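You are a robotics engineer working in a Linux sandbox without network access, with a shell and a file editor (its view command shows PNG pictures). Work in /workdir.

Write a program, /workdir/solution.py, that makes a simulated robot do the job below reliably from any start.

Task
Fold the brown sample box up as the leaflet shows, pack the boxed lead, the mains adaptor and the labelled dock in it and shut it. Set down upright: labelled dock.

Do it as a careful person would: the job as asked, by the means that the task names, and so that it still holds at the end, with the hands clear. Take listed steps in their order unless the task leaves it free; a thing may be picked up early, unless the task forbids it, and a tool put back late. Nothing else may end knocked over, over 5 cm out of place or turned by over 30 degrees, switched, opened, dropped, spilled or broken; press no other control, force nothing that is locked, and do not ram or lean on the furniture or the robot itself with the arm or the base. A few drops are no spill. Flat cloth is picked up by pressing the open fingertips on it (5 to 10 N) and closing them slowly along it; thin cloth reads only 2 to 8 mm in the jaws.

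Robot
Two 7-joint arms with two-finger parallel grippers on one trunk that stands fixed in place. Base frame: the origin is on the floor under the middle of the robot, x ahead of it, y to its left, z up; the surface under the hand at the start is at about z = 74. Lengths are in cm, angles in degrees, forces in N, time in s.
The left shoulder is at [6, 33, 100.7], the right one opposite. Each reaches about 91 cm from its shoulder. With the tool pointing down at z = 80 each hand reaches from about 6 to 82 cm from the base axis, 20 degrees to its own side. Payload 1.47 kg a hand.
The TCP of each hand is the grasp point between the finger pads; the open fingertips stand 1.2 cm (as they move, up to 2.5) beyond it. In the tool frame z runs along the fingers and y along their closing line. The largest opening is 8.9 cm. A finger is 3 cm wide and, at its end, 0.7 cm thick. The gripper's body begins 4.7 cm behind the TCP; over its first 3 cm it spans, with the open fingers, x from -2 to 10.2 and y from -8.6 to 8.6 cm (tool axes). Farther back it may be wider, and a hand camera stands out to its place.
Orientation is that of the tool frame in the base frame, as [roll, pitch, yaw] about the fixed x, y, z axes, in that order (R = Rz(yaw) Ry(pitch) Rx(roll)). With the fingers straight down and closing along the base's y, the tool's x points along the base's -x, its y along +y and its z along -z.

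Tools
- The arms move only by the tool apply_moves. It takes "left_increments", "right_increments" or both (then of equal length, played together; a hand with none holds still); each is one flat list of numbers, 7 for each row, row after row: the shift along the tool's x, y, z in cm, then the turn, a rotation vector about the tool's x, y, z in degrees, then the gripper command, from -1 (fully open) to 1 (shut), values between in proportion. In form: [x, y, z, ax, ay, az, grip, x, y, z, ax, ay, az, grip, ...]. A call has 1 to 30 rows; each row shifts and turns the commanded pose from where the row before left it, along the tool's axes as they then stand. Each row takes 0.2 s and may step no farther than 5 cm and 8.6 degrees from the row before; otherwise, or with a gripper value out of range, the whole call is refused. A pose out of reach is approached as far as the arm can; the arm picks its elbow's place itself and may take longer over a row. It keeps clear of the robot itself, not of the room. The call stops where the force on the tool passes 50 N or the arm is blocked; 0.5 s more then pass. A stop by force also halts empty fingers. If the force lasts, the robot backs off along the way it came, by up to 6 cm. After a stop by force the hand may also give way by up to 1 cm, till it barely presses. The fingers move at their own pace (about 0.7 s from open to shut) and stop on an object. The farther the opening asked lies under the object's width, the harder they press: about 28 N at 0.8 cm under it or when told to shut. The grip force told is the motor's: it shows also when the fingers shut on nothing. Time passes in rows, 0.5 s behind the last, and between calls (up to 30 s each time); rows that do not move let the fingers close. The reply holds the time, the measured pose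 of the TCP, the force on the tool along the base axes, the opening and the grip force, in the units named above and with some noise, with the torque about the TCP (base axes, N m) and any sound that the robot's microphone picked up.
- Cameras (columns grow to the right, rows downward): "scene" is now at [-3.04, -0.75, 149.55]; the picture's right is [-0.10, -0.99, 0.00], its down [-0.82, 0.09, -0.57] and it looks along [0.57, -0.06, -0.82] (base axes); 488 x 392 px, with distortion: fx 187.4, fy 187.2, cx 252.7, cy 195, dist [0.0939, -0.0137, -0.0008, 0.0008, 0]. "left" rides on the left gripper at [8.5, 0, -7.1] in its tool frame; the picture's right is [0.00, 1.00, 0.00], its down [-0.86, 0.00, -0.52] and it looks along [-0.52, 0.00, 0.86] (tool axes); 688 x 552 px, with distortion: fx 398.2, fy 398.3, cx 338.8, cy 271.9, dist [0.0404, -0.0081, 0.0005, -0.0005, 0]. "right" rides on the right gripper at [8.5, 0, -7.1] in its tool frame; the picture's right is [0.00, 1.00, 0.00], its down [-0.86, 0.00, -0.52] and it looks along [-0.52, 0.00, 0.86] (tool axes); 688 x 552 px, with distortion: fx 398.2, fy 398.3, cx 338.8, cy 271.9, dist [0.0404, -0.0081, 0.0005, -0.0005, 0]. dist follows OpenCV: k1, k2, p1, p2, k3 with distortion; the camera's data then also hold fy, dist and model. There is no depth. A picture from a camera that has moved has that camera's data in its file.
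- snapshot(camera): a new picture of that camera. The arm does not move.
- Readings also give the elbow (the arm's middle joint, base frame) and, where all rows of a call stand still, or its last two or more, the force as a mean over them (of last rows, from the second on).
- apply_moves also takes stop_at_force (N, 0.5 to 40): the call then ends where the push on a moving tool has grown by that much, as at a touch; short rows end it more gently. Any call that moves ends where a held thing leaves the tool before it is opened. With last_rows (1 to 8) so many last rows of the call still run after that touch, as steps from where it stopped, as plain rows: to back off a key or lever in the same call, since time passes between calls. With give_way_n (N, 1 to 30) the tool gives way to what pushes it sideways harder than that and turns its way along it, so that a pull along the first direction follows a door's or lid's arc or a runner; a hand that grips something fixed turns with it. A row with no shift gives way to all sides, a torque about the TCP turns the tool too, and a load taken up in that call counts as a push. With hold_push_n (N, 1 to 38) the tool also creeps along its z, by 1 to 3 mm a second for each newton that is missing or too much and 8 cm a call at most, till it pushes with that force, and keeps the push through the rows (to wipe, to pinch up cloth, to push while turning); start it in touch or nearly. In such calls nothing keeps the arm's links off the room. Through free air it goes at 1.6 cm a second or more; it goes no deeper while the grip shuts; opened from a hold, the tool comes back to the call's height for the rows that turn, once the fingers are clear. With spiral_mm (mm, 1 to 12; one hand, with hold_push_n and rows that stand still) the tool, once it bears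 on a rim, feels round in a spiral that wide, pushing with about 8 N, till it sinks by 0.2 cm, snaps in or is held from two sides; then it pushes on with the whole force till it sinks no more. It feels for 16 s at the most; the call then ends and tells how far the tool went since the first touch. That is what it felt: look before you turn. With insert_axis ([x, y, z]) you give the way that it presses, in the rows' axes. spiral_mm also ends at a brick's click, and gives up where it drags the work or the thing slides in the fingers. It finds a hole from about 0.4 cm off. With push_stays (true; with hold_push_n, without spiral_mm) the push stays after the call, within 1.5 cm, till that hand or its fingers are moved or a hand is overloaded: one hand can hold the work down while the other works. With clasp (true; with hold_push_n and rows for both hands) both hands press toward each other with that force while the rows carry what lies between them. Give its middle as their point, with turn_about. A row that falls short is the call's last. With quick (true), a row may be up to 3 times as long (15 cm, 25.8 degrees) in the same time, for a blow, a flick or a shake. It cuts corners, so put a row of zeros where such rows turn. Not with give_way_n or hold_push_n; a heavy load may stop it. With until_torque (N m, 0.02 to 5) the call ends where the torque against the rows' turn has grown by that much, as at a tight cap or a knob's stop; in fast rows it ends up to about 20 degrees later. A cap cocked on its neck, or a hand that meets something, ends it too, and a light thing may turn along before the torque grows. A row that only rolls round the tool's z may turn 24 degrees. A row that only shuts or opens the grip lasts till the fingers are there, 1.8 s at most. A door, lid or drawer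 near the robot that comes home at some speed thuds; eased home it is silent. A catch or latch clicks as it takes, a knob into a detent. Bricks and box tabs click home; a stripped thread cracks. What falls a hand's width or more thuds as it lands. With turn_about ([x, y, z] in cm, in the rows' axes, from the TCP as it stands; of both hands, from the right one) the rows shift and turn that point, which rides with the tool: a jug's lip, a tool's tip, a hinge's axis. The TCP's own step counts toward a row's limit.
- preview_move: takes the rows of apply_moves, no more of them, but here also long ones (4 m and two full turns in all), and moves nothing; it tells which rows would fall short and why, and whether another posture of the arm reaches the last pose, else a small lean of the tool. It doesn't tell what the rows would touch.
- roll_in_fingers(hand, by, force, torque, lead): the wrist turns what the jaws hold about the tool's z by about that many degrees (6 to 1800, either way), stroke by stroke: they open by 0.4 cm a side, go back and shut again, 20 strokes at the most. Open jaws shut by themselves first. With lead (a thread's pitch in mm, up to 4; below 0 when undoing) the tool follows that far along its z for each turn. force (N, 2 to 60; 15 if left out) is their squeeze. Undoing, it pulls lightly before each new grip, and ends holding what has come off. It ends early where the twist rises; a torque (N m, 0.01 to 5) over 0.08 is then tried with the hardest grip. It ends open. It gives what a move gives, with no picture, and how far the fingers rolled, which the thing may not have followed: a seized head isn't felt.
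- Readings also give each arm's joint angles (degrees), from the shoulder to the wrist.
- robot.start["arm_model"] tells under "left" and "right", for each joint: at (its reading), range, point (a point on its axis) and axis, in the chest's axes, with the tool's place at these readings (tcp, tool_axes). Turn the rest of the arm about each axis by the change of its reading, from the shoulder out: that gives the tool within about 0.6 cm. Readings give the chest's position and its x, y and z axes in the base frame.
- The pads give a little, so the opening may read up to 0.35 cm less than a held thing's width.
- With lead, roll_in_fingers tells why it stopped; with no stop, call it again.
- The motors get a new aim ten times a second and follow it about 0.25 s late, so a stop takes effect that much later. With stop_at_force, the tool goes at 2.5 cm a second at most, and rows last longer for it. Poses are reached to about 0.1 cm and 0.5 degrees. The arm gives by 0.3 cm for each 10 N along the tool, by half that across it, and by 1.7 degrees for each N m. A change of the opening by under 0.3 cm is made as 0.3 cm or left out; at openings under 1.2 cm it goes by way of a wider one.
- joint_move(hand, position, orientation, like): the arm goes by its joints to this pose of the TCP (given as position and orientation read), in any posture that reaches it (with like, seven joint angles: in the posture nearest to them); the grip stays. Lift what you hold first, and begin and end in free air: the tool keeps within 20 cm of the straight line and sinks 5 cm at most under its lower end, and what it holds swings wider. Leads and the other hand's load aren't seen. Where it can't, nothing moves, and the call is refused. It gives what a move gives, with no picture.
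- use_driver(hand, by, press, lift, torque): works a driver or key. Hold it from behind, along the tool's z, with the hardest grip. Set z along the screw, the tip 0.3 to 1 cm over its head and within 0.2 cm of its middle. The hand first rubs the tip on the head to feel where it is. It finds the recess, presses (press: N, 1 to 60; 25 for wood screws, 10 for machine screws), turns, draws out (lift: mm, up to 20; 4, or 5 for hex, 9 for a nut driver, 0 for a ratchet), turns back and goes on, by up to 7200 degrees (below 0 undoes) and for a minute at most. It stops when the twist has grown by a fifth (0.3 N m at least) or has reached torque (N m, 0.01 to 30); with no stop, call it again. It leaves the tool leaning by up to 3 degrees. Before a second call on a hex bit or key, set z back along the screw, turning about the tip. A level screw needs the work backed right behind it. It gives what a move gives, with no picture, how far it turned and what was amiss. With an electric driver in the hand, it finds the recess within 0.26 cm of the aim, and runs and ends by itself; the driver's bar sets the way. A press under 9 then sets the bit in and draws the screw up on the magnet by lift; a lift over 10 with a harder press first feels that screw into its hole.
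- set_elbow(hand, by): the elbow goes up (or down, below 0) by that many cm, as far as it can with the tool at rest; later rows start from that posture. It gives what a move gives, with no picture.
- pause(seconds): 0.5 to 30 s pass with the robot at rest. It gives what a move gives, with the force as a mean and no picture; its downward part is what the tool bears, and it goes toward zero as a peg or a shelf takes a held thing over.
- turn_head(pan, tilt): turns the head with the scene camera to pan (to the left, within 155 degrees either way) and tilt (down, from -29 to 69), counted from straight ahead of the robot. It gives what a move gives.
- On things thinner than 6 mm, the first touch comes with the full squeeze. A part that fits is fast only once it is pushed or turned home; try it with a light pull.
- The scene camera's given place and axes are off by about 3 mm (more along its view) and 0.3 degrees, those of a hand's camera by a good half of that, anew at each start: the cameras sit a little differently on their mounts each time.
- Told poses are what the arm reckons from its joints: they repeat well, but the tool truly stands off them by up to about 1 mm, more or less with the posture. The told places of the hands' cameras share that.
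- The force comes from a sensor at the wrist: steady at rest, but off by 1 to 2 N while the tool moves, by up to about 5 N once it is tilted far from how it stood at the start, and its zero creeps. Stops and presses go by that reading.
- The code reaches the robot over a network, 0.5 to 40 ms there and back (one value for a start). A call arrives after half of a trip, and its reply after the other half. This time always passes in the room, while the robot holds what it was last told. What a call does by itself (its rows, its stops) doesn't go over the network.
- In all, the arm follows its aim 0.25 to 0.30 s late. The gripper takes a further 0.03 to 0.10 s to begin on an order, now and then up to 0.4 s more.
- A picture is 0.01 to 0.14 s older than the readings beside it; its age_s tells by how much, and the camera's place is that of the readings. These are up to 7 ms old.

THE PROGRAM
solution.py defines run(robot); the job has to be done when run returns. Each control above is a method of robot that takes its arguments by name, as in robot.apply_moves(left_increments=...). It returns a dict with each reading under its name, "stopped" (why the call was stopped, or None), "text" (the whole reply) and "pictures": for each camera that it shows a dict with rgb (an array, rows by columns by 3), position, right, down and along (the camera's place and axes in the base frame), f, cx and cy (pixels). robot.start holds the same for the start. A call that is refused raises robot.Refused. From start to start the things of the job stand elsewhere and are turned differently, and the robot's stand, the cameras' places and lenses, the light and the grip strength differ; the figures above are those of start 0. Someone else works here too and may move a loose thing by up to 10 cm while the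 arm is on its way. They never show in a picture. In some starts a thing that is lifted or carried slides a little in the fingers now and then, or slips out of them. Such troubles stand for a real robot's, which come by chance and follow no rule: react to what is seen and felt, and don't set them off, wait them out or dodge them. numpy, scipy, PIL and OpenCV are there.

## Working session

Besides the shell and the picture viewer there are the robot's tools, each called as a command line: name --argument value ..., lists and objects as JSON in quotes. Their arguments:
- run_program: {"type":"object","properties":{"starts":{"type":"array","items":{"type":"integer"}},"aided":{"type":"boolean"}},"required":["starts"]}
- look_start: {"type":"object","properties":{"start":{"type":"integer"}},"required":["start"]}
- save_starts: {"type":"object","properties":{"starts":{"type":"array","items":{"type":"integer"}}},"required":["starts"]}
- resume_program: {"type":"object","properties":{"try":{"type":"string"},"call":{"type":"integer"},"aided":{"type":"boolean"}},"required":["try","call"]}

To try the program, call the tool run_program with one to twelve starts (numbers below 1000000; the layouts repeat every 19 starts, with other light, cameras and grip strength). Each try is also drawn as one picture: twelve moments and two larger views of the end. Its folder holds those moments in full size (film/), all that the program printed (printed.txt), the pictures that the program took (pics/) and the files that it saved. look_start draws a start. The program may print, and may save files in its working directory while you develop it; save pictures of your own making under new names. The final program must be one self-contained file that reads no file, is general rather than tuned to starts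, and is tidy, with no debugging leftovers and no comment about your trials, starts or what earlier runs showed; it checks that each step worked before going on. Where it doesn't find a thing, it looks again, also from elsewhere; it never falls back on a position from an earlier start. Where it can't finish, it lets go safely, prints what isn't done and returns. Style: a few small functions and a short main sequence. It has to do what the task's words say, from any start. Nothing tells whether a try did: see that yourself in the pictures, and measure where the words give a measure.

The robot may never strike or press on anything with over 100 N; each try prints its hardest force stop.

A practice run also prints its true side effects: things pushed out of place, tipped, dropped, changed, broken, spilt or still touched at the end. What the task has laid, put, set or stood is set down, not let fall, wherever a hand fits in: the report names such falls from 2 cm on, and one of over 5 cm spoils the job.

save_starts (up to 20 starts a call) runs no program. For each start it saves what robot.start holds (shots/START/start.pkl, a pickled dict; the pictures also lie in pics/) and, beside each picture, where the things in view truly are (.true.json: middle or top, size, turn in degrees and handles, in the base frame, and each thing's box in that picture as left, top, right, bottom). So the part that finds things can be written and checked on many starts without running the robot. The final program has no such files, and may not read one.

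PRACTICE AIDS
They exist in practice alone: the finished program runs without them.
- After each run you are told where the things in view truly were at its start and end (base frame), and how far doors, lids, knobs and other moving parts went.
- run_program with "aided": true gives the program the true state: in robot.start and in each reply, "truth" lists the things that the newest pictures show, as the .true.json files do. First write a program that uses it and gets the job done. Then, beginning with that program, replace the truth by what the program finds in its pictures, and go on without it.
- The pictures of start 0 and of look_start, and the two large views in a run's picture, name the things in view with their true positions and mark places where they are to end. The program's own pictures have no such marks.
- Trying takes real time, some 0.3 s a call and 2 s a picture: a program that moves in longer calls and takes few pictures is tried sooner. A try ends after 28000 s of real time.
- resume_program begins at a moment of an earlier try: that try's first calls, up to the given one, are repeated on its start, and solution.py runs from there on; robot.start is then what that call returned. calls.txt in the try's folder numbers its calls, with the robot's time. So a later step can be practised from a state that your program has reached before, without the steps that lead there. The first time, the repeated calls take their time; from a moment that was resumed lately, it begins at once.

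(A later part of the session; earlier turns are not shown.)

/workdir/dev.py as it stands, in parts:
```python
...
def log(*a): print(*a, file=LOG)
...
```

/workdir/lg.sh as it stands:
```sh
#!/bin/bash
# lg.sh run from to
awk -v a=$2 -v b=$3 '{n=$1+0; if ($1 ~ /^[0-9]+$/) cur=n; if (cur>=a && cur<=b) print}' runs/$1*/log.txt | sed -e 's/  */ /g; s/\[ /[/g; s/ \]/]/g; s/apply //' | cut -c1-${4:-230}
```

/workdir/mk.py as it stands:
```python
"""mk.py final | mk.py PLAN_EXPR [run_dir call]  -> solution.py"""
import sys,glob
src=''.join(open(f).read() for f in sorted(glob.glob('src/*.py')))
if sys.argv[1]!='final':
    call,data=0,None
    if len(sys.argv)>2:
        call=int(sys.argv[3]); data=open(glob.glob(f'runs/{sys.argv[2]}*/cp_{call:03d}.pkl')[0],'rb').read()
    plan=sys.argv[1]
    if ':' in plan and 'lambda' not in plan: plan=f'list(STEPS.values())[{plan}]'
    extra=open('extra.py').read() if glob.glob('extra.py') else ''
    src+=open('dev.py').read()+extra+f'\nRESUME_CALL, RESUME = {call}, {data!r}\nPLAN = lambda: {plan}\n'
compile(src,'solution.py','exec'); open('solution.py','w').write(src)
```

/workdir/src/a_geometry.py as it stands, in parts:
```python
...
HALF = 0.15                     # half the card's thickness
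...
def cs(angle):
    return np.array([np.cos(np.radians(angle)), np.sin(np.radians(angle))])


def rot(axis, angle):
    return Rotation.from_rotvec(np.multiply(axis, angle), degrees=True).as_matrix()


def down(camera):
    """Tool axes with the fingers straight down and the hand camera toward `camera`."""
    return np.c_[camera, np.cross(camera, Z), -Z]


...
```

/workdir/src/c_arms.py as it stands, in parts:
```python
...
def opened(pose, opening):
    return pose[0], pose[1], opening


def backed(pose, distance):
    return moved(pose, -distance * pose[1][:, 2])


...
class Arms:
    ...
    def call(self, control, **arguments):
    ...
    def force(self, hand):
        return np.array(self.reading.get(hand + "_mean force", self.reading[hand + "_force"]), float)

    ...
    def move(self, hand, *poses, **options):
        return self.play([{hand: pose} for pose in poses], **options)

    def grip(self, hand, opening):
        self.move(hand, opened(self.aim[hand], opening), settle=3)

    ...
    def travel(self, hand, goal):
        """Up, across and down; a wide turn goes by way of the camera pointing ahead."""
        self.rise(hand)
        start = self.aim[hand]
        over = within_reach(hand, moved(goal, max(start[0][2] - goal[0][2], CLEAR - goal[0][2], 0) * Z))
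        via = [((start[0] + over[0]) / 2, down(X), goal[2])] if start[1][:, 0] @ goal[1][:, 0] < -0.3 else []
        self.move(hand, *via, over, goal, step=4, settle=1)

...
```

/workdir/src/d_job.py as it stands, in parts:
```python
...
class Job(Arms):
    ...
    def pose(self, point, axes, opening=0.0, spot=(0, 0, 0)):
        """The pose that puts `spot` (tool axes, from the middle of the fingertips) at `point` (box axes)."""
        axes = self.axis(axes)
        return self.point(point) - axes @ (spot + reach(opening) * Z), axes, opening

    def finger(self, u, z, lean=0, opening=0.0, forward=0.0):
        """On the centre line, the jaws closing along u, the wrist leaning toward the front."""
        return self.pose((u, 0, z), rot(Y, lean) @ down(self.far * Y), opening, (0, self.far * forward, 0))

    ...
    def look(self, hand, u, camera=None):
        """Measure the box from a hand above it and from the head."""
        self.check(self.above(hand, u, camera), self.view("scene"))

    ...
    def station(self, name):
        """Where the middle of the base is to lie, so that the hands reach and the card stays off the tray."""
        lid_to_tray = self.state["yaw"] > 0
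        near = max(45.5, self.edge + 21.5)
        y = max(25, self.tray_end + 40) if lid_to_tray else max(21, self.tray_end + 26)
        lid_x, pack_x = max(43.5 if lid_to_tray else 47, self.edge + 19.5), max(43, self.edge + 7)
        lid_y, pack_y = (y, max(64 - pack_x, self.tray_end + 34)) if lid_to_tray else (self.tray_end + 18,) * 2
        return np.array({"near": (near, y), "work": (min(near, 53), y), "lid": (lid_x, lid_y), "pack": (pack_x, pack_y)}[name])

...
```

```bash
cd /workdir && sed -i 's/near = max(45.5, self.edge + 21.5)/near = max(48, self.edge + 21.5)/' src/d_job.py && python3 dry.py 1 2 4 5 7 12 14 16 17 18 && python3 mk.py 0:
```

```text
1 t=1041 calls=411 pics=78 [('The box is folded, packed and shut.',)]
2 t=1044 calls=412 pics=78 [('The box is folded, packed and shut.',)]
4 t=1038 calls=411 pics=78 [('The box is folded, packed and shut.',)]
5 t=1039 calls=410 pics=78 [('The box is folded, packed and shut.',)]
7 t=1039 calls=411 pics=78 [('The box is folded, packed and shut.',)]
12 t=1042 calls=410 pics=78 [('The box is folded, packed and shut.',)]
14 t=1043 calls=411 pics=78 [('The box is folded, packed and shut.',)]
16 t=1038 calls=410 pics=78 [('The box is folded, packed and shut.',)]
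17 t=1042 calls=411 pics=78 [('The box is folded, packed and shut.',)]
18 t=1037 calls=410 pics=78 [('The box is folded, packed and shut.',)]
```

run_program --starts '[13,14,15,16,17,18]' --aided true

```text
start 13: the program ran to its end; ended at 725 s after 322 calls; force stops 0; side effects: none; picture: runs/048_start13/film.png
truly, at the start (base frame, cm): brown sample box middle [44.6, 25.9, 74.1], turned -160.0 degrees; boxed lead middle [54.4, -23.2, 75.4], turned -57.0 degrees; brown sample box inside top [44.7, 25.7, 74.3], turned -160.0 degrees; mains adaptor middle [47.4, -27.4, 75.7], turned -62.0 degrees; labelled dock middle [40.1, -31.7, 76.8], turned -55.0 degrees; brown sample box back wall middle [48.7, 14.8, 74.1], turned to -0.0 degrees (shut 90.0, open 0.0); brown sample box lid middle [52.6, 4.2, 74.1], turned to 0.0 degrees (shut 90.0, open 0.0); brown sample box left back ear middle [61.9, 20.3, 74.1], turned to 0.0 degrees (shut 90.0, open 0.0); yellow tray middle [47.4, -27.4, 74.6], turned -59.0 degrees; brown sample box right back ear middle [35.1, 10.4, 74.1], turned to 0.0 degrees (shut 90.0, open 0.0); brown sample box left lid wing middle [65.1, 8.4, 74.1], turned to 0.0 degrees (shut 90.0, open 0.0); brown sample box left side middle [58.1, 30.8, 74.1], turned to 0.0 degrees (shut 90.0, open 0.0); brown sample box right lid wing middle [40.4, -0.7, 74.1], turned to 0.0 degrees (shut 90.0, open 0.0); brown sample box right side middle [31.2, 21.0, 74.1], turned to 0.0 degrees (shut 90.0, open 0.0); brown sample box lid flap middle [56.4, -6.0, 74.1], turned to -0.0 degrees (shut 90.0, open 0.0); brown sample box front wall middle [40.5, 37.0, 74.1], turned to -0.0 degrees (shut 90.0, open 0.0)
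truly, at the end (base frame, cm): brown sample box middle [50.6, 27.9, 74.2], turned 180.0 degrees; boxed lead middle [54.4, -23.2, 75.4], turned -57.0 degrees; brown sample box inside top [50.6, 27.7, 74.3], turned 180.0 degrees; mains adaptor middle [47.4, -27.4, 75.7], turned -62.0 degrees; labelled dock middle [40.1, -31.7, 76.8], turned -55.0 degrees; yellow tray middle [47.4, -27.4, 74.6], turned -59.0 degrees; brown sample box wall top middle [50.7, 40.5, 79.3], turned to 49.4 degrees (shut 90.0, open 0.0); brown sample box inner wall middle [50.7, 37.5, 80.5], turned to 64.7 degrees (shut 90.0, open 0.0); brown sample box right front ear middle [42.4, 36.4, 77.4], turned to 85.9 degrees (shut 90.0, open 0.0); polishing cloth middle [74.4, -37.8, 76.2], its own corners [[74.2, -35.5, 74.3], [64.8, -38.6, 74.1], [76.6, -34.5, 79.1], [85.9, -39.0, 74.1]], 19% lying open; brown sample box front wall middle [50.7, 38.6, 76.6], turned to 50.1 degrees (shut 90.0, open 0.0); brown sample box lid flap middle [50.4, -6.1, 74.2], turned to 0.1 degrees (shut 90.0, open 0.0); brown sample box left front ear middle [59.1, 36.4, 77.4], turned to 84.9 degrees (shut 90.0, open 0.0); brown sample box right side middle [39.4, 27.9, 77.3], turned to 88.4 degrees (shut 90.0, open 0.0); grey t-shirt middle [72.8, 61.6, 78.4], its own corners (two of the hem, then the upper outer ends) [[73.5, 52.3, 74.3], [70.9, 62.7, 74.2], [85.2, 53.6, 75.2], [66.8, 54.8, 74.1]], the middle of its top edge [75.9, 72.6, 74.4], 12% lying open; brown sample box left side middle [61.9, 27.8, 77.3], turned to 87.2 degrees (shut 90.0, open 0.0)
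truly, parts that move: brown sample box back wall turns from 90 (shut) to 0 (open) degrees: -0 at the start, -5.8 to 2.9 on the way, -0 at the end; brown sample box lid turns from 90 (shut) to 0 (open) degrees: 0 at the start, -0.1 to 4.1 on the way, -0 at the end; brown sample box left back ear turns from 90 (shut) to 0 (open) degrees: 0 at the start, -32 to 145 on the way, 84.3 at the end; brown sample box right back ear turns from 90 (shut) to 0 (open) degrees: 0 at the start, -50.4 to 143.2 on the way, 84 at the end; brown sample box left lid wing turns from 90 (shut) to 0 (open) degrees: 0 at the start, 0 to 0 on the way, 0 at the end; brown sample box left side turns from 90 (shut) to 0 (open) degrees: 0 at the start, 0 to 148.1 on the way, 87.2 at the end; brown sample box right lid wing turns from 90 (shut) to 0 (open) degrees: 0 at the start, 0 to 0 on the way, 0 at the end; brown sample box right side turns from 90 (shut) to 0 (open) degrees: 0 at the start, 0 to 152.7 on the way, 88.4 at the end
Not yet: it does not stay as it should
Not yet: it does not stay as it should
Not yet: it does not stay as it should
Not yet: the fingers came down on the card
TROUBLE the fingers came down on the card
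t=725 calls=322 (50.7,27.7,89.7) err(0.1,-0.2,-0.3) tilt 0/0 fr=51/50 to=37/49 in=70/65 s+=89/88 e++=86/86 e-+=85/84 s-=90/87 e+-=85/85 e--=85/84

start 14: the program ran to its end; ended at 1274 s after 584 calls; force stops 0; side effects: none; picture: runs/048_start14/film.png
truly, at the start (base frame, cm): brown sample box middle [47.4, 26.8, 74.1], turned -149.0 degrees; boxed lead middle [56.1, -32.7, 75.4], turned -156.0 degrees; brown sample box inside top [47.5, 26.6, 74.3], turned -149.0 degrees; mains adaptor middle [53.1, -25.1, 75.7], turned -161.0 degrees; labelled dock middle [50.0, -17.2, 76.8], turned -154.0 degrees; yellow tray middle [53.1, -25.1, 74.6], turned -158.0 degrees; brown sample box right side middle [35.2, 19.4, 74.1], turned to 0.0 degrees (shut 90.0, open 0.0); brown sample box back wall middle [53.5, 16.6, 74.1], turned to -0.0 degrees (shut 90.0, open 0.0); brown sample box right back ear middle [41.0, 9.8, 74.1], turned to 0.0 degrees (shut 90.0, open 0.0); brown sample box front wall middle [41.3, 36.9, 74.1], turned to -0.0 degrees (shut 90.0, open 0.0); brown sample box right front ear middle [29.4, 29.1, 74.1], turned to -0.0 degrees (shut 90.0, open 0.0); brown sample box wall top middle [39.5, 39.9, 74.1], turned to -0.0 degrees (shut 90.0, open 0.0); brown sample box left side middle [59.7, 34.2, 74.1], turned to 0.0 degrees (shut 90.0, open 0.0); brown sample box right lid wing middle [48.3, -0.1, 74.1], turned to 0.0 degrees (shut 90.0, open 0.0); brown sample box left back ear middle [65.5, 24.5, 74.1], turned to 0.0 degrees (shut 90.0, open 0.0); brown sample box lid middle [59.4, 7.0, 74.1], turned to 0.0 degrees (shut 90.0, open 0.0)
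truly, at the end (base frame, cm): yellow tray middle [53.1, -25.1, 74.6], turned -158.0 degrees; brown sample box wall top middle [43.4, 31.5, 80.4], turned to 94.6 degrees (shut 90.0, open 0.0); brown sample box front wall middle [43.4, 31.9, 77.3], turned to 89.6 degrees (shut 90.0, open 0.0); brown sample box inner wall middle [43.4, 31.2, 77.3], turned to 85.6 degrees (shut 90.0, open 0.0); brown sample box lid flap middle [43.4, 30.7, 77.1], turned to 84.7 degrees (shut 90.0, open 0.0); polishing cloth middle [84.4, -37.8, 76.2], its own corners [[84.2, -35.4, 74.3], [74.8, -38.6, 74.1], [86.6, -34.5, 79.1], [95.9, -39.0, 74.1]], 19% lying open; brown sample box lid middle [43.4, 22.5, 80.1], turned to 94.2 degrees (shut 90.0, open 0.0); brown sample box right side middle [32.2, 23.2, 77.3], turned to 89.8 degrees (shut 90.0, open 0.0); brown sample box right lid wing middle [32.7, 22.8, 77.7], turned to 90.8 degrees (shut 90.0, open 0.0)
truly, parts that move: brown sample box right side turns from 90 (shut) to 0 (open) degrees: 0 at the start, 0 to 152.7 on the way, 89.8 at the end; brown sample box back wall turns from 90 (shut) to 0 (open) degrees: -0 at the start, -5.3 to 90.4 on the way, 88.1 at the end; brown sample box right back ear turns from 90 (shut) to 0 (open) degrees: 0 at the start, -50.4 to 145.1 on the way, 89.5 at the end; brown sample box front wall turns from 90 (shut) to 0 (open) degrees: -0 at the start, -0.8 to 90.6 on the way, 89.6 at the end; brown sample box right front ear turns from 90 (shut) to 0 (open) degrees: -0 at the start, -50.4 to 145.3 on the way, 89.6 at the end; brown sample box wall top turns from 90 (shut) to 0 (open) degrees: -0 at the start, -0 to 94.8 on the way, 94.6 at the end; brown sample box left side turns from 90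 (shut) to 0 (open) degrees: 0 at the start, 0 to 147.2 on the way, 89.8 at the end; brown sample box right lid wing turns from 90 (shut) to 0 (open) degrees: 0 at the start, 0 to 154.5 on the way, 90.8 at the end
Not yet: it does not stay as it should
Not yet: it does not stay as it should
Not yet: it does not stay as it should
DONE
t=1272 calls=584 (42.7,23.4,90.0) err(-0.7,0.2,0.0) tilt 0/0 fr=91/90 to=90/95 in=90/86 ba=90/88 li=91/94 fl=87/85 s+=90/90 w+=91/91 e++=86/90 e-+=87/90 s-=88/90 w-=92/91 e+-=86/90 e--=87/90

start 15: the program ran to its end; ended at 722 s after 326 calls; force stops 0; side effects: none; picture: runs/048_start15/film.png
truly, at the start (base frame, cm): brown sample box middle [44.5, 28.0, 74.1], turned -176.0 degrees; boxed lead middle [61.6, -18.5, 75.4], turned 8.0 degrees; brown sample box inside top [44.6, 27.8, 74.3], turned -176.0 degrees; mains adaptor middle [62.4, -26.6, 75.7], turned 3.0 degrees; labelled dock middle [63.2, -35.1, 76.8], turned 10.0 degrees; brown sample box back wall middle [45.3, 16.2, 74.1], turned to -0.0 degrees (shut 90.0, open 0.0); brown sample box right back ear middle [31.0, 15.8, 74.1], turned to 0.0 degrees (shut 90.0, open 0.0); brown sample box lid flap middle [46.7, -5.9, 74.1], turned to -0.0 degrees (shut 90.0, open 0.0); brown sample box lid middle [46.0, 4.9, 74.1], turned to 0.0 degrees (shut 90.0, open 0.0); brown sample box right side middle [30.3, 27.1, 74.1], turned to -0.0 degrees (shut 90.0, open 0.0); brown sample box left back ear middle [59.5, 17.6, 74.1], turned to 0.0 degrees (shut 90.0, open 0.0); brown sample box right lid wing middle [32.9, 3.7, 74.1], turned to 0.0 degrees (shut 90.0, open 0.0); brown sample box left side middle [58.8, 28.9, 74.1], turned to 0.0 degrees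 (shut 90.0, open 0.0); brown sample box front wall middle [43.8, 39.8, 74.1], turned to -0.0 degrees (shut 90.0, open 0.0); brown sample box left lid wing middle [59.1, 5.3, 74.1], turned to 0.0 degrees (shut 90.0, open 0.0); yellow tray middle [62.4, -26.6, 74.6], turned 6.0 degrees
truly, at the end (base frame, cm): brown sample box middle [54.1, 29.5, 74.2], turned 176.0 degrees; boxed lead middle [61.6, -18.5, 75.4], turned 8.0 degrees; brown sample box inside top [54.1, 29.4, 74.3], turned 176.0 degrees; mains adaptor middle [62.4, -26.6, 75.7], turned 3.0 degrees; labelled dock middle [63.2, -35.1, 76.8], turned 10.0 degrees; yellow tray middle [62.4, -26.6, 74.6], turned 6.0 degrees; brown sample box wall top middle [55.0, 42.3, 79.2], turned to 54.9 degrees (shut 90.0, open 0.0); brown sample box right front ear middle [46.5, 38.6, 77.3], turned to 86.3 degrees (shut 90.0, open 0.0); brown sample box inner wall middle [54.8, 39.2, 80.3], turned to 61.2 degrees (shut 90.0, open 0.0); brown sample box front wall middle [54.9, 40.3, 76.5], turned to 48.0 degrees (shut 90.0, open 0.0); brown sample box right side middle [42.9, 30.4, 77.3], turned to 89.1 degrees (shut 90.0, open 0.0); brown sample box lid flap middle [51.6, -4.4, 74.2], turned to 0.3 degrees (shut 90.0, open 0.0); brown sample box left front ear middle [63.1, 37.5, 77.4], turned to 84.5 degrees (shut 90.0, open 0.0); polishing cloth middle [84.4, -37.8, 76.2], its own corners [[84.2, -35.4, 74.3], [74.8, -38.6, 74.1], [86.6, -34.5, 79.1], [95.9, -39.0, 74.1]], 19% lying open; brown sample box right back ear middle [45.2, 21.5, 77.3], turned to 84.3 degrees (shut 90.0, open 0.0)
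truly, parts that move: brown sample box back wall turns from 90 (shut) to 0 (open) degrees: -0 at the start, -6.2 to 1.1 on the way, -0 at the end; brown sample box right back ear turns from 90 (shut) to 0 (open) degrees: 0 at the start, -50.4 to 144 on the way, 84.3 at the end; brown sample box lid flap turns from 90 (shut) to 0 (open) degrees: -0 at the start, -0 to 0.3 on the way, 0.3 at the end; brown sample box lid turns from 90 (shut) to 0 (open) degrees: 0 at the start, -0.1 to 4.3 on the way, 0 at the end; brown sample box right side turns from 90 (shut) to 0 (open) degrees: -0 at the start, -0 to 152.7 on the way, 89.1 at the end; brown sample box left back ear turns from 90 (shut) to 0 (open) degrees: 0 at the start, -27.9 to 143.1 on the way, 83.9 at the end; brown sample box right lid wing turns from 90 (shut) to 0 (open) degrees: 0 at the start, 0 to 0 on the way, 0 at the end; brown sample box left side turns from 90 (shut) to 0 (open) degrees: 0 at the start, 0 to 147.1 on the way, 87.1 at the end
Not yet: it does not stay as it should
Not yet: it does not stay as it should
Not yet: the inner wall catches on the ears
Not yet: the fingers came down on the card
Not yet: the fingers came down on the card
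Not yet: the fingers came down on the card
TROUBLE the fingers came down on the card
t=722 calls=326 (53.8,29.6,86.3) err(-0.3,0.1,0.3) tilt 5/0 fr=93/48 to=90/55 in=90/61 ba=5/-0 s+=90/89 e++=85/86 e-+=86/84 s-=87/87 e+-=85/84 e--=87/84

start 16: the program ran to its end; ended at 779 s after 342 calls; force stops 1, the hardest at 50 N; side effects: none; picture: runs/048_start16/film.png
truly, at the start (base frame, cm): brown sample box middle [53.4, 24.5, 74.1], turned -171.0 degrees; boxed lead middle [50.1, -20.6, 75.4], turned -20.0 degrees; brown sample box inside top [53.5, 24.4, 74.3], turned -171.0 degrees; mains adaptor middle [47.0, -28.2, 75.7], turned -25.0 degrees; labelled dock middle [43.8, -36.1, 76.8], turned -18.0 degrees; yellow tray middle [47.0, -28.2, 74.6], turned -22.0 degrees; brown sample box right lid wing middle [44.2, -0.8, 74.1], turned to 0.0 degrees (shut 90.0, open 0.0); brown sample box lid flap middle [58.9, -9.0, 74.1], turned to -0.0 degrees (shut 90.0, open 0.0); brown sample box right side middle [39.3, 22.2, 74.1], turned to 0.0 degrees (shut 90.0, open 0.0); brown sample box right back ear middle [41.1, 11.1, 74.1], turned to 0.0 degrees (shut 90.0, open 0.0); brown sample box back wall middle [55.3, 12.9, 74.1], turned to -0.0 degrees (shut 90.0, open 0.0); brown sample box lid middle [57.1, 1.7, 74.1], turned to 0.0 degrees (shut 90.0, open 0.0); brown sample box right front ear middle [37.5, 33.4, 74.1], turned to -0.0 degrees (shut 90.0, open 0.0); brown sample box front wall middle [51.5, 36.2, 74.1], turned to -0.0 degrees (shut 90.0, open 0.0); brown sample box wall top middle [51.0, 39.7, 74.1], turned to -0.0 degrees (shut 90.0, open 0.0); brown sample box left side middle [67.6, 26.8, 74.1], turned to 0.0 degrees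 (shut 90.0, open 0.0)
truly, at the end (base frame, cm): brown sample box middle [54.4, 28.1, 74.2], turned 176.0 degrees; boxed lead middle [50.1, -20.6, 75.4], turned -20.0 degrees; brown sample box inside top [54.4, 27.9, 74.3], turned 176.0 degrees; mains adaptor middle [47.0, -28.2, 75.7], turned -25.0 degrees; labelled dock middle [43.8, -36.1, 76.8], turned -18.0 degrees; yellow tray middle [47.0, -28.2, 74.6], turned -22.0 degrees; brown sample box wall top middle [54.9, 36.4, 80.6], turned to 69.7 degrees (shut 90.0, open 0.0); brown sample box front wall middle [54.9, 36.8, 77.3], turned to 89.7 degrees (shut 90.0, open 0.0); brown sample box inner wall middle [54.9, 35.9, 77.6], turned to 107.1 degrees (shut 90.0, open 0.0); brown sample box lid flap middle [52.3, -5.8, 74.2], turned to 0.0 degrees (shut 90.0, open 0.0); brown sample box right side middle [43.2, 28.8, 77.3], turned to 89.0 degrees (shut 90.0, open 0.0); polishing cloth middle [84.4, -37.8, 76.2], its own corners [[84.2, -35.4, 74.3], [74.8, -38.6, 74.1], [86.6, -34.5, 79.1], [95.9, -39.0, 74.1]], 19% lying open
truly, parts that move: brown sample box right lid wing turns from 90 (shut) to 0 (open) degrees: 0 at the start, 0 to 0 on the way, 0 at the end; brown sample box lid flap turns from 90 (shut) to 0 (open) degrees: -0 at the start, -0 to -0 on the way, 0 at the end; brown sample box right side turns from 90 (shut) to 0 (open) degrees: 0 at the start, 0 to 152.3 on the way, 89 at the end; brown sample box right back ear turns from 90 (shut) to 0 (open) degrees: 0 at the start, -48.8 to 145.2 on the way, 85.2 at the end; brown sample box back wall turns from 90 (shut) to 0 (open) degrees: -0 at the start, -0.5 to 2.3 on the way, 0 at the end; brown sample box lid turns from 90 (shut) to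 0 (open) degrees: 0 at the start, -0.1 to 0.9 on the way, -0.1 at the end; brown sample box right front ear turns from 90 (shut) to 0 (open) degrees: -0 at the start, -48.9 to 143.3 on the way, 89.6 at the end; brown sample box front wall turns from 90 (shut) to 0 (open) degrees: -0 at the start, -0.3 to 90.6 on the way, 89.7 at the end
Not yet: it does not stay as it should
Not yet: it does not stay as it should
Not yet: it does not stay as it should
Not yet: stopped in row 2 (right hand): the force on the tool passed its limit at 50 N (the readings are from after the stop); the commanded pose is now the measured one
TROUBLE stopped in row 2 (right hand): the force on the tool passed its limit at 50 N (the readings are from after the stop); the commanded pose is now the measured one
t=779 calls=342 (54.3,28.1,86.4) err(-0.1,-0.0,0.4) tilt 0/0 fr=88/90 to=80/70 in=100/107 s+=89/89 e++=85/90 e-+=85/85 s-=90/88 e+-=85/90 e--=85/83

start 17: the program ran to its end; ended at 800 s after 356 calls; force stops 0; side effects: none; picture: runs/048_start17/film.png
truly, at the start (base frame, cm): brown sample box middle [42.6, 20.2, 74.1], turned 165.0 degrees; boxed lead middle [56.4, -36.0, 75.4], turned -110.0 degrees; brown sample box inside top [42.5, 20.0, 74.3], turned 165.0 degrees; mains adaptor middle [48.8, -32.9, 75.7], turned -115.0 degrees; labelled dock middle [40.9, -29.6, 76.8], turned -108.0 degrees; brown sample box lid flap middle [33.9, -12.7, 74.1], turned to -0.0 degrees (shut 90.0, open 0.0); brown sample box lid middle [36.6, -2.2, 74.1], turned to -0.0 degrees (shut 90.0, open 0.0); brown sample box back wall middle [39.5, 8.7, 74.1], turned to -0.0 degrees (shut 90.0, open 0.0); yellow tray middle [48.8, -32.9, 74.6], turned -112.0 degrees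; brown sample box left lid wing middle [49.3, -5.9, 74.1], turned to 0.0 degrees (shut 90.0, open 0.0); brown sample box left back ear middle [53.5, 5.6, 74.1], turned to 0.0 degrees (shut 90.0, open 0.0); brown sample box left side middle [56.4, 16.5, 74.1], turned to 0.0 degrees (shut 90.0, open 0.0); brown sample box right lid wing middle [23.8, 0.8, 74.1], turned to 0.0 degrees (shut 90.0, open 0.0); brown sample box right back ear middle [25.9, 12.9, 74.1], turned to 0.0 degrees (shut 90.0, open 0.0); brown sample box front wall middle [45.6, 31.6, 74.1], turned to -0.0 degrees (shut 90.0, open 0.0); brown sample box right side middle [28.7, 23.8, 74.1], turned to 0.0 degrees (shut 90.0, open 0.0)
truly, at the end (base frame, cm): brown sample box middle [51.1, 27.8, 74.2], turned 174.0 degrees; boxed lead middle [56.4, -36.0, 75.4], turned -110.0 degrees; brown sample box inside top [51.1, 27.6, 74.3], turned 174.0 degrees; mains adaptor middle [48.8, -32.9, 75.7], turned -115.0 degrees; labelled dock middle [40.9, -29.6, 76.8], turned -108.0 degrees; yellow tray middle [48.8, -32.9, 74.6], turned -112.0 degrees; brown sample box wall top middle [52.4, 40.7, 79.0], turned to 56.5 degrees (shut 90.0, open 0.0); brown sample box inner wall middle [52.1, 37.7, 80.3], turned to 60.3 degrees (shut 90.0, open 0.0); brown sample box right front ear middle [43.8, 37.1, 77.3], turned to 86.7 degrees (shut 90.0, open 0.0); brown sample box front wall middle [52.2, 38.6, 76.4], turned to 45.6 degrees (shut 90.0, open 0.0); brown sample box lid flap middle [47.6, -6.0, 74.2], turned to 0.0 degrees (shut 90.0, open 0.0); brown sample box right side middle [40.0, 28.9, 77.3], turned to 89.9 degrees (shut 90.0, open 0.0); polishing cloth middle [79.4, -42.8, 76.2], its own corners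 [[79.2, -40.4, 74.3], [69.8, -43.6, 74.1], [81.6, -39.5, 79.1], [90.9, -44.0, 74.1]], 19% lying open; brown sample box left front ear middle [60.3, 35.5, 77.4], turned to 84.2 degrees (shut 90.0, open 0.0); grey t-shirt middle [77.7, 56.7, 78.4], its own corners (two of the hem, then the upper outer ends) [[78.5, 47.3, 74.3], [75.9, 57.7, 74.2], [90.2, 48.6, 75.2], [71.8, 49.9, 74.1]], the middle of its top edge [80.9, 67.6, 74.4], 12% lying open; brown sample box left lid wing middle [61.8, 3.0, 74.2], turned to 0.0 degrees (shut 90.0, open 0.0)
truly, parts that move: brown sample box lid flap turns from 90 (shut) to 0 (open) degrees: -0 at the start, -0 to -0 on the way, 0 at the end; brown sample box lid turns from 90 (shut) to 0 (open) degrees: -0 at the start, -0.1 to 0.7 on the way, 0 at the end; brown sample box back wall turns from 90 (shut) to 0 (open) degrees: -0 at the start, -1 to 3 on the way, -0.1 at the end; brown sample box left lid wing turns from 90 (shut) to 0 (open) degrees: 0 at the start, 0 to 0 on the way, 0 at the end; brown sample box left back ear turns from 90 (shut) to 0 (open) degrees: 0 at the start, -28.3 to 142.1 on the way, 83 at the end; brown sample box left side turns from 90 (shut) to 0 (open) degrees: 0 at the start, 0 to 147.3 on the way, 87 at the end; brown sample box right lid wing turns from 90 (shut) to 0 (open) degrees: 0 at the start, 0 to 0 on the way, 0 at the end; brown sample box right back ear turns from 90 (shut) to 0 (open) degrees: 0 at the start, -50.7 to 144.9 on the way, 84.9 at the end
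Not yet: it does not stay as it should
Not yet: it does not stay as it should
Not yet: it does not stay as it should
Not yet: the fingers came down on the card
Not yet: the fingers came down on the card
Not yet: the fingers came down on the card
TROUBLE the fingers came down on the card
t=800 calls=356 (50.9,27.9,84.5) err(-0.2,0.1,0.5) tilt 3/0 fr=93/46 to=90/56 in=90/60 ba=4/-0 s+=90/90 e++=86/87 e-+=87/85 s-=89/87 e+-=86/84 e--=84/83

start 18: the program ran to its end; ended at 651 s after 275 calls; force stops 0; side effects: sample box is still touched; picture: runs/048_start18/film.png
truly, at the start (base frame, cm): brown sample box middle [44.5, 24.1, 74.1], turned 179.0 degrees; boxed lead middle [55.5, -32.1, 75.4], turned -126.0 degrees; brown sample box inside top [44.5, 24.0, 74.3], turned 179.0 degrees; mains adaptor middle [49.1, -27.0, 75.7], turned -131.0 degrees; labelled dock middle [42.5, -21.7, 76.8], turned -124.0 degrees; brown sample box left side middle [58.8, 23.8, 74.1], turned to 0.0 degrees (shut 90.0, open 0.0); brown sample box left back ear middle [58.5, 12.5, 74.1], turned to 0.0 degrees (shut 90.0, open 0.0); brown sample box back wall middle [44.2, 12.3, 74.1], turned to -0.0 degrees (shut 90.0, open 0.0); brown sample box left front ear middle [59.0, 35.0, 74.1], turned to -0.0 degrees (shut 90.0, open 0.0); brown sample box front wall middle [44.8, 35.9, 74.1], turned to -0.0 degrees (shut 90.0, open 0.0); brown sample box wall top middle [44.9, 39.4, 74.1], turned to -0.0 degrees (shut 90.0, open 0.0); brown sample box left lid wing middle [57.0, 0.3, 74.1], turned to 0.0 degrees (shut 90.0, open 0.0); brown sample box lid middle [43.9, 1.0, 74.1], turned to 0.0 degrees (shut 90.0, open 0.0); brown sample box inner wall middle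 [44.9, 42.9, 74.1], turned to -0.0 degrees (shut 90.0, open 0.0); brown sample box right side middle [30.2, 24.5, 74.1], turned to 0.0 degrees (shut 90.0, open 0.0); brown sample box right back ear middle [29.9, 13.2, 74.1], turned to 0.0 degrees (shut 90.0, open 0.0)
truly, at the end (base frame, cm): brown sample box middle [52.2, 27.7, 74.1], turned 172.0 degrees; brown sample box inside top [52.2, 27.5, 74.3], turned 172.0 degrees; labelled dock middle [42.5, -21.7, 76.8], turned -124.0 degrees; brown sample box back wall middle [50.6, 15.9, 74.1], turned to 0.0 degrees (shut 90.0, open 0.0); brown sample box left back ear middle [59.3, 17.9, 77.4], turned to 83.5 degrees (shut 90.0, open 0.0); brown sample box right back ear middle [42.8, 20.2, 77.4], turned to 83.1 degrees (shut 90.0, open 0.0); brown sample box left side middle [63.4, 26.1, 77.3], turned to 87.0 degrees (shut 90.0, open 0.0); brown sample box right side middle [41.1, 29.2, 77.3], turned to 89.0 degrees (shut 90.0, open 0.0); brown sample box inner wall middle [53.5, 37.0, 81.0], turned to 48.3 degrees (shut 90.0, open 0.0); brown sample box front wall middle [53.7, 38.2, 76.6], turned to 51.8 degrees (shut 90.0, open 0.0); brown sample box left front ear middle [61.7, 35.0, 77.4], turned to 85.1 degrees (shut 90.0, open 0.0); brown sample box right front ear middle [45.2, 37.2, 77.4], turned to 86.5 degrees (shut 90.0, open 0.0); brown sample box wall top middle [53.9, 40.0, 79.4], turned to 57.0 degrees (shut 90.0, open 0.0); brown sample box lid middle [49.0, 4.7, 74.1], turned to -0.0 degrees (shut 90.0, open 0.0); brown sample box left lid wing middle [62.0, 2.6, 74.2], turned to 0.0 degrees (shut 90.0, open 0.0); brown sample box right lid wing middle [36.0, 6.2, 74.2], turned to 0.1 degrees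 (shut 90.0, open 0.0)
truly, parts that move: brown sample box left side turns from 90 (shut) to 0 (open) degrees: 0 at the start, 0 to 147.3 on the way, 87 at the end; brown sample box left back ear turns from 90 (shut) to 0 (open) degrees: 0 at the start, -28.5 to 142.6 on the way, 83.5 at the end; brown sample box back wall turns from 90 (shut) to 0 (open) degrees: -0 at the start, -5.9 to 1.2 on the way, 0 at the end; brown sample box left front ear turns from 90 (shut) to 0 (open) degrees: -0 at the start, -28.6 to 144.8 on the way, 85.1 at the end; brown sample box front wall turns from 90 (shut) to 0 (open) degrees: -0 at the start, -0 to 90.5 on the way, 51.8 at the end; brown sample box wall top turns from 90 (shut) to 0 (open) degrees: -0 at the start, -0 to 97.9 on the way, 57 at the end; brown sample box left lid wing turns from 90 (shut) to 0 (open) degrees: 0 at the start, 0 to 0 on the way, 0 at the end; brown sample box lid turns from 90 (shut) to 0 (open) degrees: 0 at the start, -0.1 to 4.1 on the way, -0 at the end
Not yet: it does not stay as it should
Not yet: it does not stay as it should
Not yet: it does not stay as it should
Not yet: it does not stay as it should
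TROUBLE it does not stay as it should
t=650 calls=275 (52.2,27.7,81.9) err(-0.0,-0.0,-0.1) tilt 0/0 fr=52/52 to=35/57 in=73/48 s+=89/89 e++=84/86 e-+=85/83 s-=88/87 e+-=87/85 e--=85/84
```

```bash
cd /workdir; cat > rl.sh <<'EOF'
#!/bin/bash
grep "roll_inner\|press_tabs\|seat_wall\|straddle<roll\|^##" runs/$1/log.txt | grep -v "travel" | sed -e 's/  */ /g; s/\[ /[/g; s/ \]/]/g; s/apply //; s/<roll<fold_front//; s/roll_inner_wall/R/; s/press_tabs/P/; s/press<pin<//; s/stopped in row//; s/; the commanded.*//' | cut -c1-${3:-150} | head -${2:-40}
EOF
chmod +x rl.sh; ./rl.sh 048_start18 40; echo; ./rl.sh 048_start14 45
```

```text
200 467s R l[49.3 36.7 81.3] F[-0.4 0.2 0.2] w8.8/0 
201 473s R l[49.4 33. 82.4] F[-1.9 2.2 -0.1] w6.9/1 {fr=89 s+=89 e++=90 s-=86 e+-=90} 
202 479s R l[49.5 33.8 79.4] F[-0.7 3.2 7.9] w2.6/6 {fr=90 to=98 in=56 s-=90 e+-=92 box[49.4 26.2 74.1 -180. 0.]} 
203 481s P l[49.4 33.9 79.5] F[-0.2 -1.8 3.4] w2.7/1 {to=97 in=57 e+-=90} STOP  7 (left hand): the held thing left the tool
204 484s P l[49.4 35. 79.8] F[0.6 -8.5 0.4] w2.6/4 {fr=89 in=65 box[49.4 26.7 74.1 180. 0.]} 
205 486s P l[49.4 34.7 79.8] F[0.3 1.9 2.] w1.9/28 {to=94 in=68} 
206 489s P l[49.4 34.5 79.7] F[-25.9 -0.3 39.7] w2.1/28 {to=93 in=70 box[49.9 26.6 74.1 178. 0.]} 
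207 490s P l[50.1 34.5 78.4] F[-1.5 -2.8 -0.3] w3.0/1 {to=95 in=67} 
## Not yet: it does not stay as it should
221 519s R l[50.1 37.2 81.4] F[-0.4 -0.3 0.2] w8.8/0 
222 525s R l[49.9 33.6 82.5] F[0.1 2.2 -0.9] w6.9/1 {fr=87 e++=89 s-=86 e+-=89} 
223 531s R l[50. 34.2 79.2] F[0.2 1.9 4.2] w2.7/2 {fr=90 to=93 in=61 s-=90} 
224 533s P l[49.9 34.3 79.3] F[1.6 -0.9 0.4] w2.6/1 STOP  4 (left hand): the held thing left the tool
225 536s P l[50. 35.4 79.7] F[0.6 -8.9 -1.3] w2.7/4 {to=94 in=68} 
226 538s P l[50. 35.1 79.8] F[-1.3 2.1 1.1] w1.9/28 {to=92 in=70 box[50. 27.1 74.1 178. 0.]} 
227 541s P l[50.3 34.9 79.8] F[-25.4 -1. 39.2] w2.0/28 {to=89 in=75 box[50.7 26.9 74.1 176. 0.]} 
228 542s P l[50.8 34.8 78.5] F[-1.3 -2.8 0.5] w3.0/2 {to=91 in=71} 
## Not yet: it does not stay as it should
242 570s R l[51.4 37.6 81.4] F[-0.2 -0.2 0.2] w8.8/0 
243 576s R l[51.2 34. 82.5] F[0.6 2.5 -1.5] w6.8/1 {fr=88 e++=90 s-=86 e+-=90} 
244 583s R l[51.3 34.7 79.3] F[0.6 2. 4.8] w2.7/3 {fr=90 to=91 in=63 s-=89} 
245 584s P l[51.2 34.8 79.4] F[1.1 -2.2 1.2] w2.6/1 STOP  6 (left hand): the held thing left the tool
246 587s P l[51.2 35.9 79.6] F[0.7 -8.6 -2.1] w2.7/4 {to=92 in=71 box[50.9 27.5 74.1 176. 0.]} 
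247 589s P l[51.2 35.5 79.7] F[-0.1 1.9 0.2] w1.9/26 {to=89 in=75} 
248 592s P l[51.4 35.3 79.7] F[-25.8 -0.3 37.5] w2.0/28 {to=85 in=80 box[51.5 27.3 74.1 174. 0.]} 
249 594s P l[52. 35.2 78.4] F[-1.7 -2.2 0.4] w3.0/1 {to=89 in=74} 
## Not yet: it does not stay as it should
263 622s R l[52.6 37.9 81.4] F[0.1 0.3 0.] w8.8/0 
264 627s R l[52.3 34.2 82.4] F[-1.1 2.4 -0.3] w6.9/1 {fr=88 e++=90 s-=86 e+-=90} 
265 634s R l[52.5 35. 79.3] F[1.1 2.8 3.2] w2.6/4 {to=86 in=70 s-=89} 
266 636s P l[52.3 35.2 79.3] F[0.7 -2.1 1.3] w2.4/1 {in=71} STOP  6 (left hand): the held thing left the tool
267 639s P l[52.3 36.2 79.7] F[0.2 -8.4 -0.6] w2.6/4 {in=78 box[51.6 27.8 74.1 174. 0.]} 
268 640s P l[52.2 35.9 79.8] F[1.2 2.2 0.1] w1.8/28 {to=85 in=81} 
269 643s P l[52.4 35.7 79.7] F[-26.1 1.1 38.8] w1.8/28 {fr=90 to=81 in=86 box[52.2 27.6 74.1 172. 0.]} 
270 645s P l[53. 35.6 78.4] F[0. -2.4 -0.2] w3.0/1 {to=85 in=78} 
## Not yet: it does not stay as it should
## TROUBLE it does not stay as it should
## t=650 calls=275 (52.2,27.7,81.9) err(-0.0,-0.0,-0.1) tilt 0/0 fr=52/52 to=35/57 in=73/48 s+=89/89 e++=84/86 e-+=85/83 s-=88/87 e+-=87/85 e--=85/84

213 490s R l[51.9 41. 81.2] F[0.3 0.3 -0.3] w8.8/0 
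214 495s R l[52.1 37.3 82.3] F[-0.6 1.6 -0.6] w6.8/1 {fr=88 to=48 e++=89 s-=86 e+-=89} 
215 501s R l[52.1 38.1 79.2] F[0. 1.8 4.8] w2.6/3 {to=87 in=69 s-=89} 
216 503s P l[52. 38. 79.3] F[2.2 -1.9 1.] w2.5/2 {to=88 in=68} STOP  6 (left hand): the held thing left the tool
217 506s P l[51.8 39.1 79.6] F[1.4 -8.5 -1.9] w2.6/5 {fr=89 in=77} 
218 508s P l[51.8 38.8 79.7] F[0.2 2.3 -0.4] w1.8/25 {to=84 in=82 box[52.4 30.8 74.1 -177. 0.]} 
219 510s P l[52.1 38.6 79.6] F[-22.1 -1.1 29.2] w1.8/25 {fr=90 to=78 in=89 box[53. 30.7 74.1 -179. 0.]} 
220 512s P l[52.7 38.6 78.5] F[-0.4 -2.3 0.] w3.0/1 {fr=89 to=80 in=83} 
## Not yet: it does not stay as it should
234 538s R l[52.6 41.2 81.4] F[0.3 0. -0.2] w8.8/0 
235 544s R l[52.6 37.6 82.6] F[0.4 2.1 -1.7] w6.8/1 {fr=88 e++=90 s-=85 e+-=90} 
236 550s R l[52.7 38.3 79.5] F[0.1 3.1 4.6] w2.7/3 {to=64 in=89 s-=87} 
237 552s P l[52.5 38.4 79.5] F[1.8 -2.1 0.7] w2.6/2 {to=69 in=85} STOP  6 (left hand): the held thing left the tool
238 555s P l[52.4 39.6 79.6] F[1.3 -6.1 -2.4] w2.7/3 {to=74 in=98 s-=88 box[52.8 30.8 74.1 -178. 0.]} 
239 557s P l[52.5 39. 79.7] F[-1.9 -0.6 -0.1] w1.4/12 {fr=89} 
240 560s P l[53.1 39.1 79.] F[-11.7 -1.2 15.] w1.4/13 {to=72 in=102 box[53.3 30.9 74.1 -180. 0.]} 
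241 562s P l[53.3 39.1 78.8] F[-9.2 -1.5 16.2] w1.5/13 
242 563s P l[53.4 39.1 78.7] F[-8.1 -1.3 16.5] w1.5/13 
243 564s P l[53.4 39.1 78.6] F[-7.9 -1.1 16.7] w1.5/13 
244 566s P l[53.5 39. 78.4] F[-6.7 -0.9 17.4] w1.5/13 {in=103} 
245 567s P l[53.6 39. 78.2] F[-6. -0.8 18.] w1.5/13 
246 568s P l[53.6 39. 78.] F[-4.9 -0.9 18.2] w1.5/13 
247 570s P l[53.6 39.1 77.9] F[-3.7 -1.9 18.3] w1.5/13 {to=71 in=104} 
248 571s P l[53.7 39.1 77.7] F[-3.5 -2.1 18.3] w1.4/13 
249 572s P l[53.7 39.1 77.7] F[-5.2 -2.4 21.5] w1.4/12 
250 573s P l[53.7 39.1 77.7] F[-6.8 -2.9 25.6] w1.4/12 
251 575s P l[53.7 39.1 77.6] F[-8.5 -1.5 29.7] w1.4/12 {in=105} 
252 576s P l[53.7 39.1 77.6] F[-9.9 -1.5 33.9] w1.4/12 
253 578s P l[53.4 39. 78.3] F[0.3 -0.3 -0.5] w3.0/0 
262 598s seat_wall_top l[53.3 38.7 83.7] F[0.3 -0.1 -0.4] w0.0/22 
263 602s seat_wall_top l[53.5 38.8 83.1] F[-11.2 -3.9 32.8] w0.0/21 {in=69 s-=89 e+-=86} 
264 603s rise<seat_wall_top<roll l[53.3 38.6 90.3] F[0.3 -0.1 -0.4] w0.0/22 {in=63 s-=87 e+-=85} 
## Not yet: it does not stay as it should
274 628s R l[53.2 41.6 81.3] F[0.3 0. -0.4] w8.8/0 
275 633s R l[53.3 37.9 82.4] F[0.7 2.1 -1.] w6.8/1 {fr=87 in=61 e++=89 s-=86 e+-=89} 
276 640s R l[53.4 38.7 79.2] F[1.5 2.7 2.1] w2.5/3 {fr=89 to=62 in=95 s-=87} 
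277 641s P l[53.2 38.9 79.2] F[0.8 -2.6 -0.7] w2.4/2 {to=65} STOP  5 (left hand): the held thing left the tool
278 644s P l[53.1 39.9 79.7] F[1. -5.1 -2.8] w2.4/2 {to=69 in=105} 
279 646s P l[53.1 39.3 79.7] F[-0.6 1.7 -0.3] w1.2/10 {s-=88} 
280 648s P l[53.9 39.3 78.9] F[-7.7 1.1 8.7] w1.3/8 {in=106 box[53.7 31.1 74.1 179. 0.]} 
281 650s P l[54.1 39.3 78.7] F[-6.1 1. 9.6] w1.3/8 
282 651s P l[54.1 39.3 78.5] F[-5. 1.2 10.4] w1.3/9 
283 653s P l[54.2 39.3 78.4] F[-4.2 1.7 10.9] w1.3/9 
284 654s P l[54.2 39.3 78.2] F[-2.8 0.6 11.2] w1.3/8 
285 655s P l[54.3 39.3 78.1] F[-3. 0.9 11.3] w1.3/8 
```

```bash
cd /workdir && grep "== CP" runs/048_start18/log.txt | tail -4; ./lg.sh 048_start18 190 200 200; for s in 13 15 16 17; do grep "== CP" runs/048_start$s/log.txt | tail -2 | head -1; done; ./rl.sh 048_start15 60 | grep -A3 -B3 catches;  grep -B8 "came down" runs/048_start15/log.txt | grep "FIT\|##" | head -4
```

```text
== CP 167 STEP fold_front
== CP 167 fold_front
== CP 198 fold_front
== CP 274 END
190 435s travel<sweep<raise_wall l[49.3 49.3 77.6] F[-0.4 0. 0.3] w0.0/23 q[-28 18 7 130 -4 32 -19] e[18.6 38.9 127.] 
191 441s sweep<raise_wall<fold_front l[49.3 38. 86.8] F[-0.9 1.6 -0.2] w0.0/22 {fr=73 to=12 in=7 s+=86 e++=88 s-=86 e+-=87} 
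192 448s raise_wall<fold_front l[49.3 29.7 83.8] F[-0.5 0.9 3.6] w0.0/22 {fr=90 to=69 in=13 e++=94 e+-=95} 
193 453s raise_wall<fold_front l[49.3 30.9 79.8] F[-1.1 -3.1 6.3] w0.0/23 {to=98 in=43 s+=90 e++=90 s-=90 e+-=90} 
194 456s raise_wall<fold_front l[49.3 40.1 89.5] F[-0.4 -0.2 0.2] w0.0/23 {fr=51 to=54 in=20 e++=87 s-=87 e+-=85} 
195 458s rise<travel<above l[49.3 40.2 92.] F[-0.2 -0.2 -0.1] w0.0/23 
196 461s travel<above<look l[49.3 40. 100.4] F[-0.2 -0.1 0.2] w0.0/22 q[-22 -7 13 119 2 68 79] e[7.6 32.4 130.4] 
197 461s snaps left view<dev_view<above 
198 461s snaps scene view<dev_view<look 
 FIT 256cm 0.1s (49.3,26.1,89.8) err(-0.1,-0.0,-0.2) tilt 0/0 fr=51/51 to=26/54 in=54/20 s+=90/90 e++=84/87 e-+=83/83 s-=87/87 e+-=87/85 e--=84/84
== CP 198 fold_front
199 466s travel<roll_inner_wall<roll l[49.4 43.4 87.2] F[-0.4 -0.1 -0.5] w8.8/0 q[-30 22 -2 111 40 81 -52] e[19.5 41.2 126.] 
200 467s roll_inner_wall<roll<fold_front l[49.3 36.7 81.3] F[-0.4 0.2 0.2] w8.8/0 
== CP 212 fold_front
== CP 292 fold_back
== CP 211 fold_front
== CP 322 fold_back
242 553s R l[54.2 40. 81.4] F[-1.1 0.1 -0.1] w8.8/0 
243 559s R l[54. 36.3 82.4] F[-1.9 1.6 -1.3] w6.8/1 {fr=87 s+=89 e++=89 s-=86 e+-=89} 
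244 565s R l[54.1 36.2 79.7] F[-2.8 0.9 3.6] w6.1/24 {fr=80 to=28 in=90 s-=88} STOP  27 (left hand): the force on the tool changed by as much as was a
## Not yet: the inner wall catches on the ears
262 601s R l[54.3 40. 81.4] F[-1. 0.1 0.1] w8.8/0 
263 607s R l[54.1 36.4 82.4] F[-1.5 2.1 -1.] w6.8/2 {fr=90 e++=90 s-=86 e+-=92} 
264 613s R l[54.3 37.2 79.3] F[-0.7 3.9 4.] w2.6/5 {to=74 in=80 s-=88} 
   FIT 75cm 0.1s (53.7,29.6,86.3) err(-0.3,0.0,0.3) tilt 5/0 fr=89/50 to=90/54 in=90/62 ba=5/-0 s+=89/89 e++=85/86 e-+=86/84 s-=87/87 e+-=85/85 e--=87/84
##  Not yet: the fingers came down on the card
   FIT 82cm 0.1s (53.8,29.6,86.4) err(-0.2,0.0,0.4) tilt 5/0 fr=90/49 to=90/55 in=90/61 ba=5/-0 s+=89/89 e++=85/86 e-+=86/84 s-=87/87 e+-=85/84 e--=87/84
##  Not yet: the fingers came down on the card
```

```bash
cd /workdir && cat > extra.py <<'EOF'

def roll2(job):
    hand = job.hand(1)
    def outside(angle):
        return job.finger(*((8.65, HALF) + 5.1 * cs(angle) + HALF * cs(angle - 90)), 48, 8.8, 4.4)
    def rolled(angle):
        (u, z), lean = (7.9, 6.4) + (4 + (angle - 180) / 31) * cs(angle) + HALF * cs(angle - 90), (245 - angle) / 3.3
        opening = (8.9 - u) / cs(lean)[0]
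        return job.finger(8.9, z - opening * cs(lean)[1], lean, opening, opening / 2)
    def slanted(z, opening):
        return job.pose((8.3, 2 * job.far, z), rot(X, 30 * job.far) @ down(job.far * Y), opening)
    start = min(job.state["front"], 60) - 12
    job.travel(hand, backed(outside(start), 9))
    job.move(hand, outside(start), step=1.5)
    over = [job.finger(8.95, 5.1, lean, 5.8, 2.9) for lean in (48, 48, 48, 48, 30)]
    job.move(hand, *map(outside, np.linspace(start, 88, 12)), *over, step=0.5, turn=3, settle=1)
    job.move(hand, *map(rolled, range(180, 246, 5)), step=0.2, turn=2, settle=1, stop_at_force=18)
    for opening, lean in ((3.0, 0), (2.5, 4), (2.0, 8), (1.5, 11), (1.2, 6), (0.9, 0)):
        job.move(hand, opened(job.finger(8.85, 0.8, lean, opening, opening / 2), max(opening - 0.8, 0)), step=0.1, turn=2, settle=2)
    job.call("pause", seconds=3)
    job.move(hand, opened(job.finger(8.35, 0.2, 0, 0.9), 0), step=0.1, settle=2)
    job.move(hand, opened(job.finger(8.35, 0.8, 0, 0.9), 0), step=0.1, settle=2)
    job.grip(hand, 1.0)
    job.move(hand, job.finger(8.35, 2.6, 0, 1.0), slanted(2.4, 1.0), step=0.5, turn=4, settle=2)
    for z in np.arange(2, -1.5, -0.2):
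        if job.clicked or np.linalg.norm(job.force(hand)) > 33:
            break
        job.move(hand, slanted(z, 1.0), step=0.1, settle=2)
    job.move(hand, slanted(2.4, 1.0), slanted(2.4, 3), settle=3)
    job.look(hand, 8)
EOF
python3 mk.py '[roll2]' 048_start18 198
```

```text
(no output)
```

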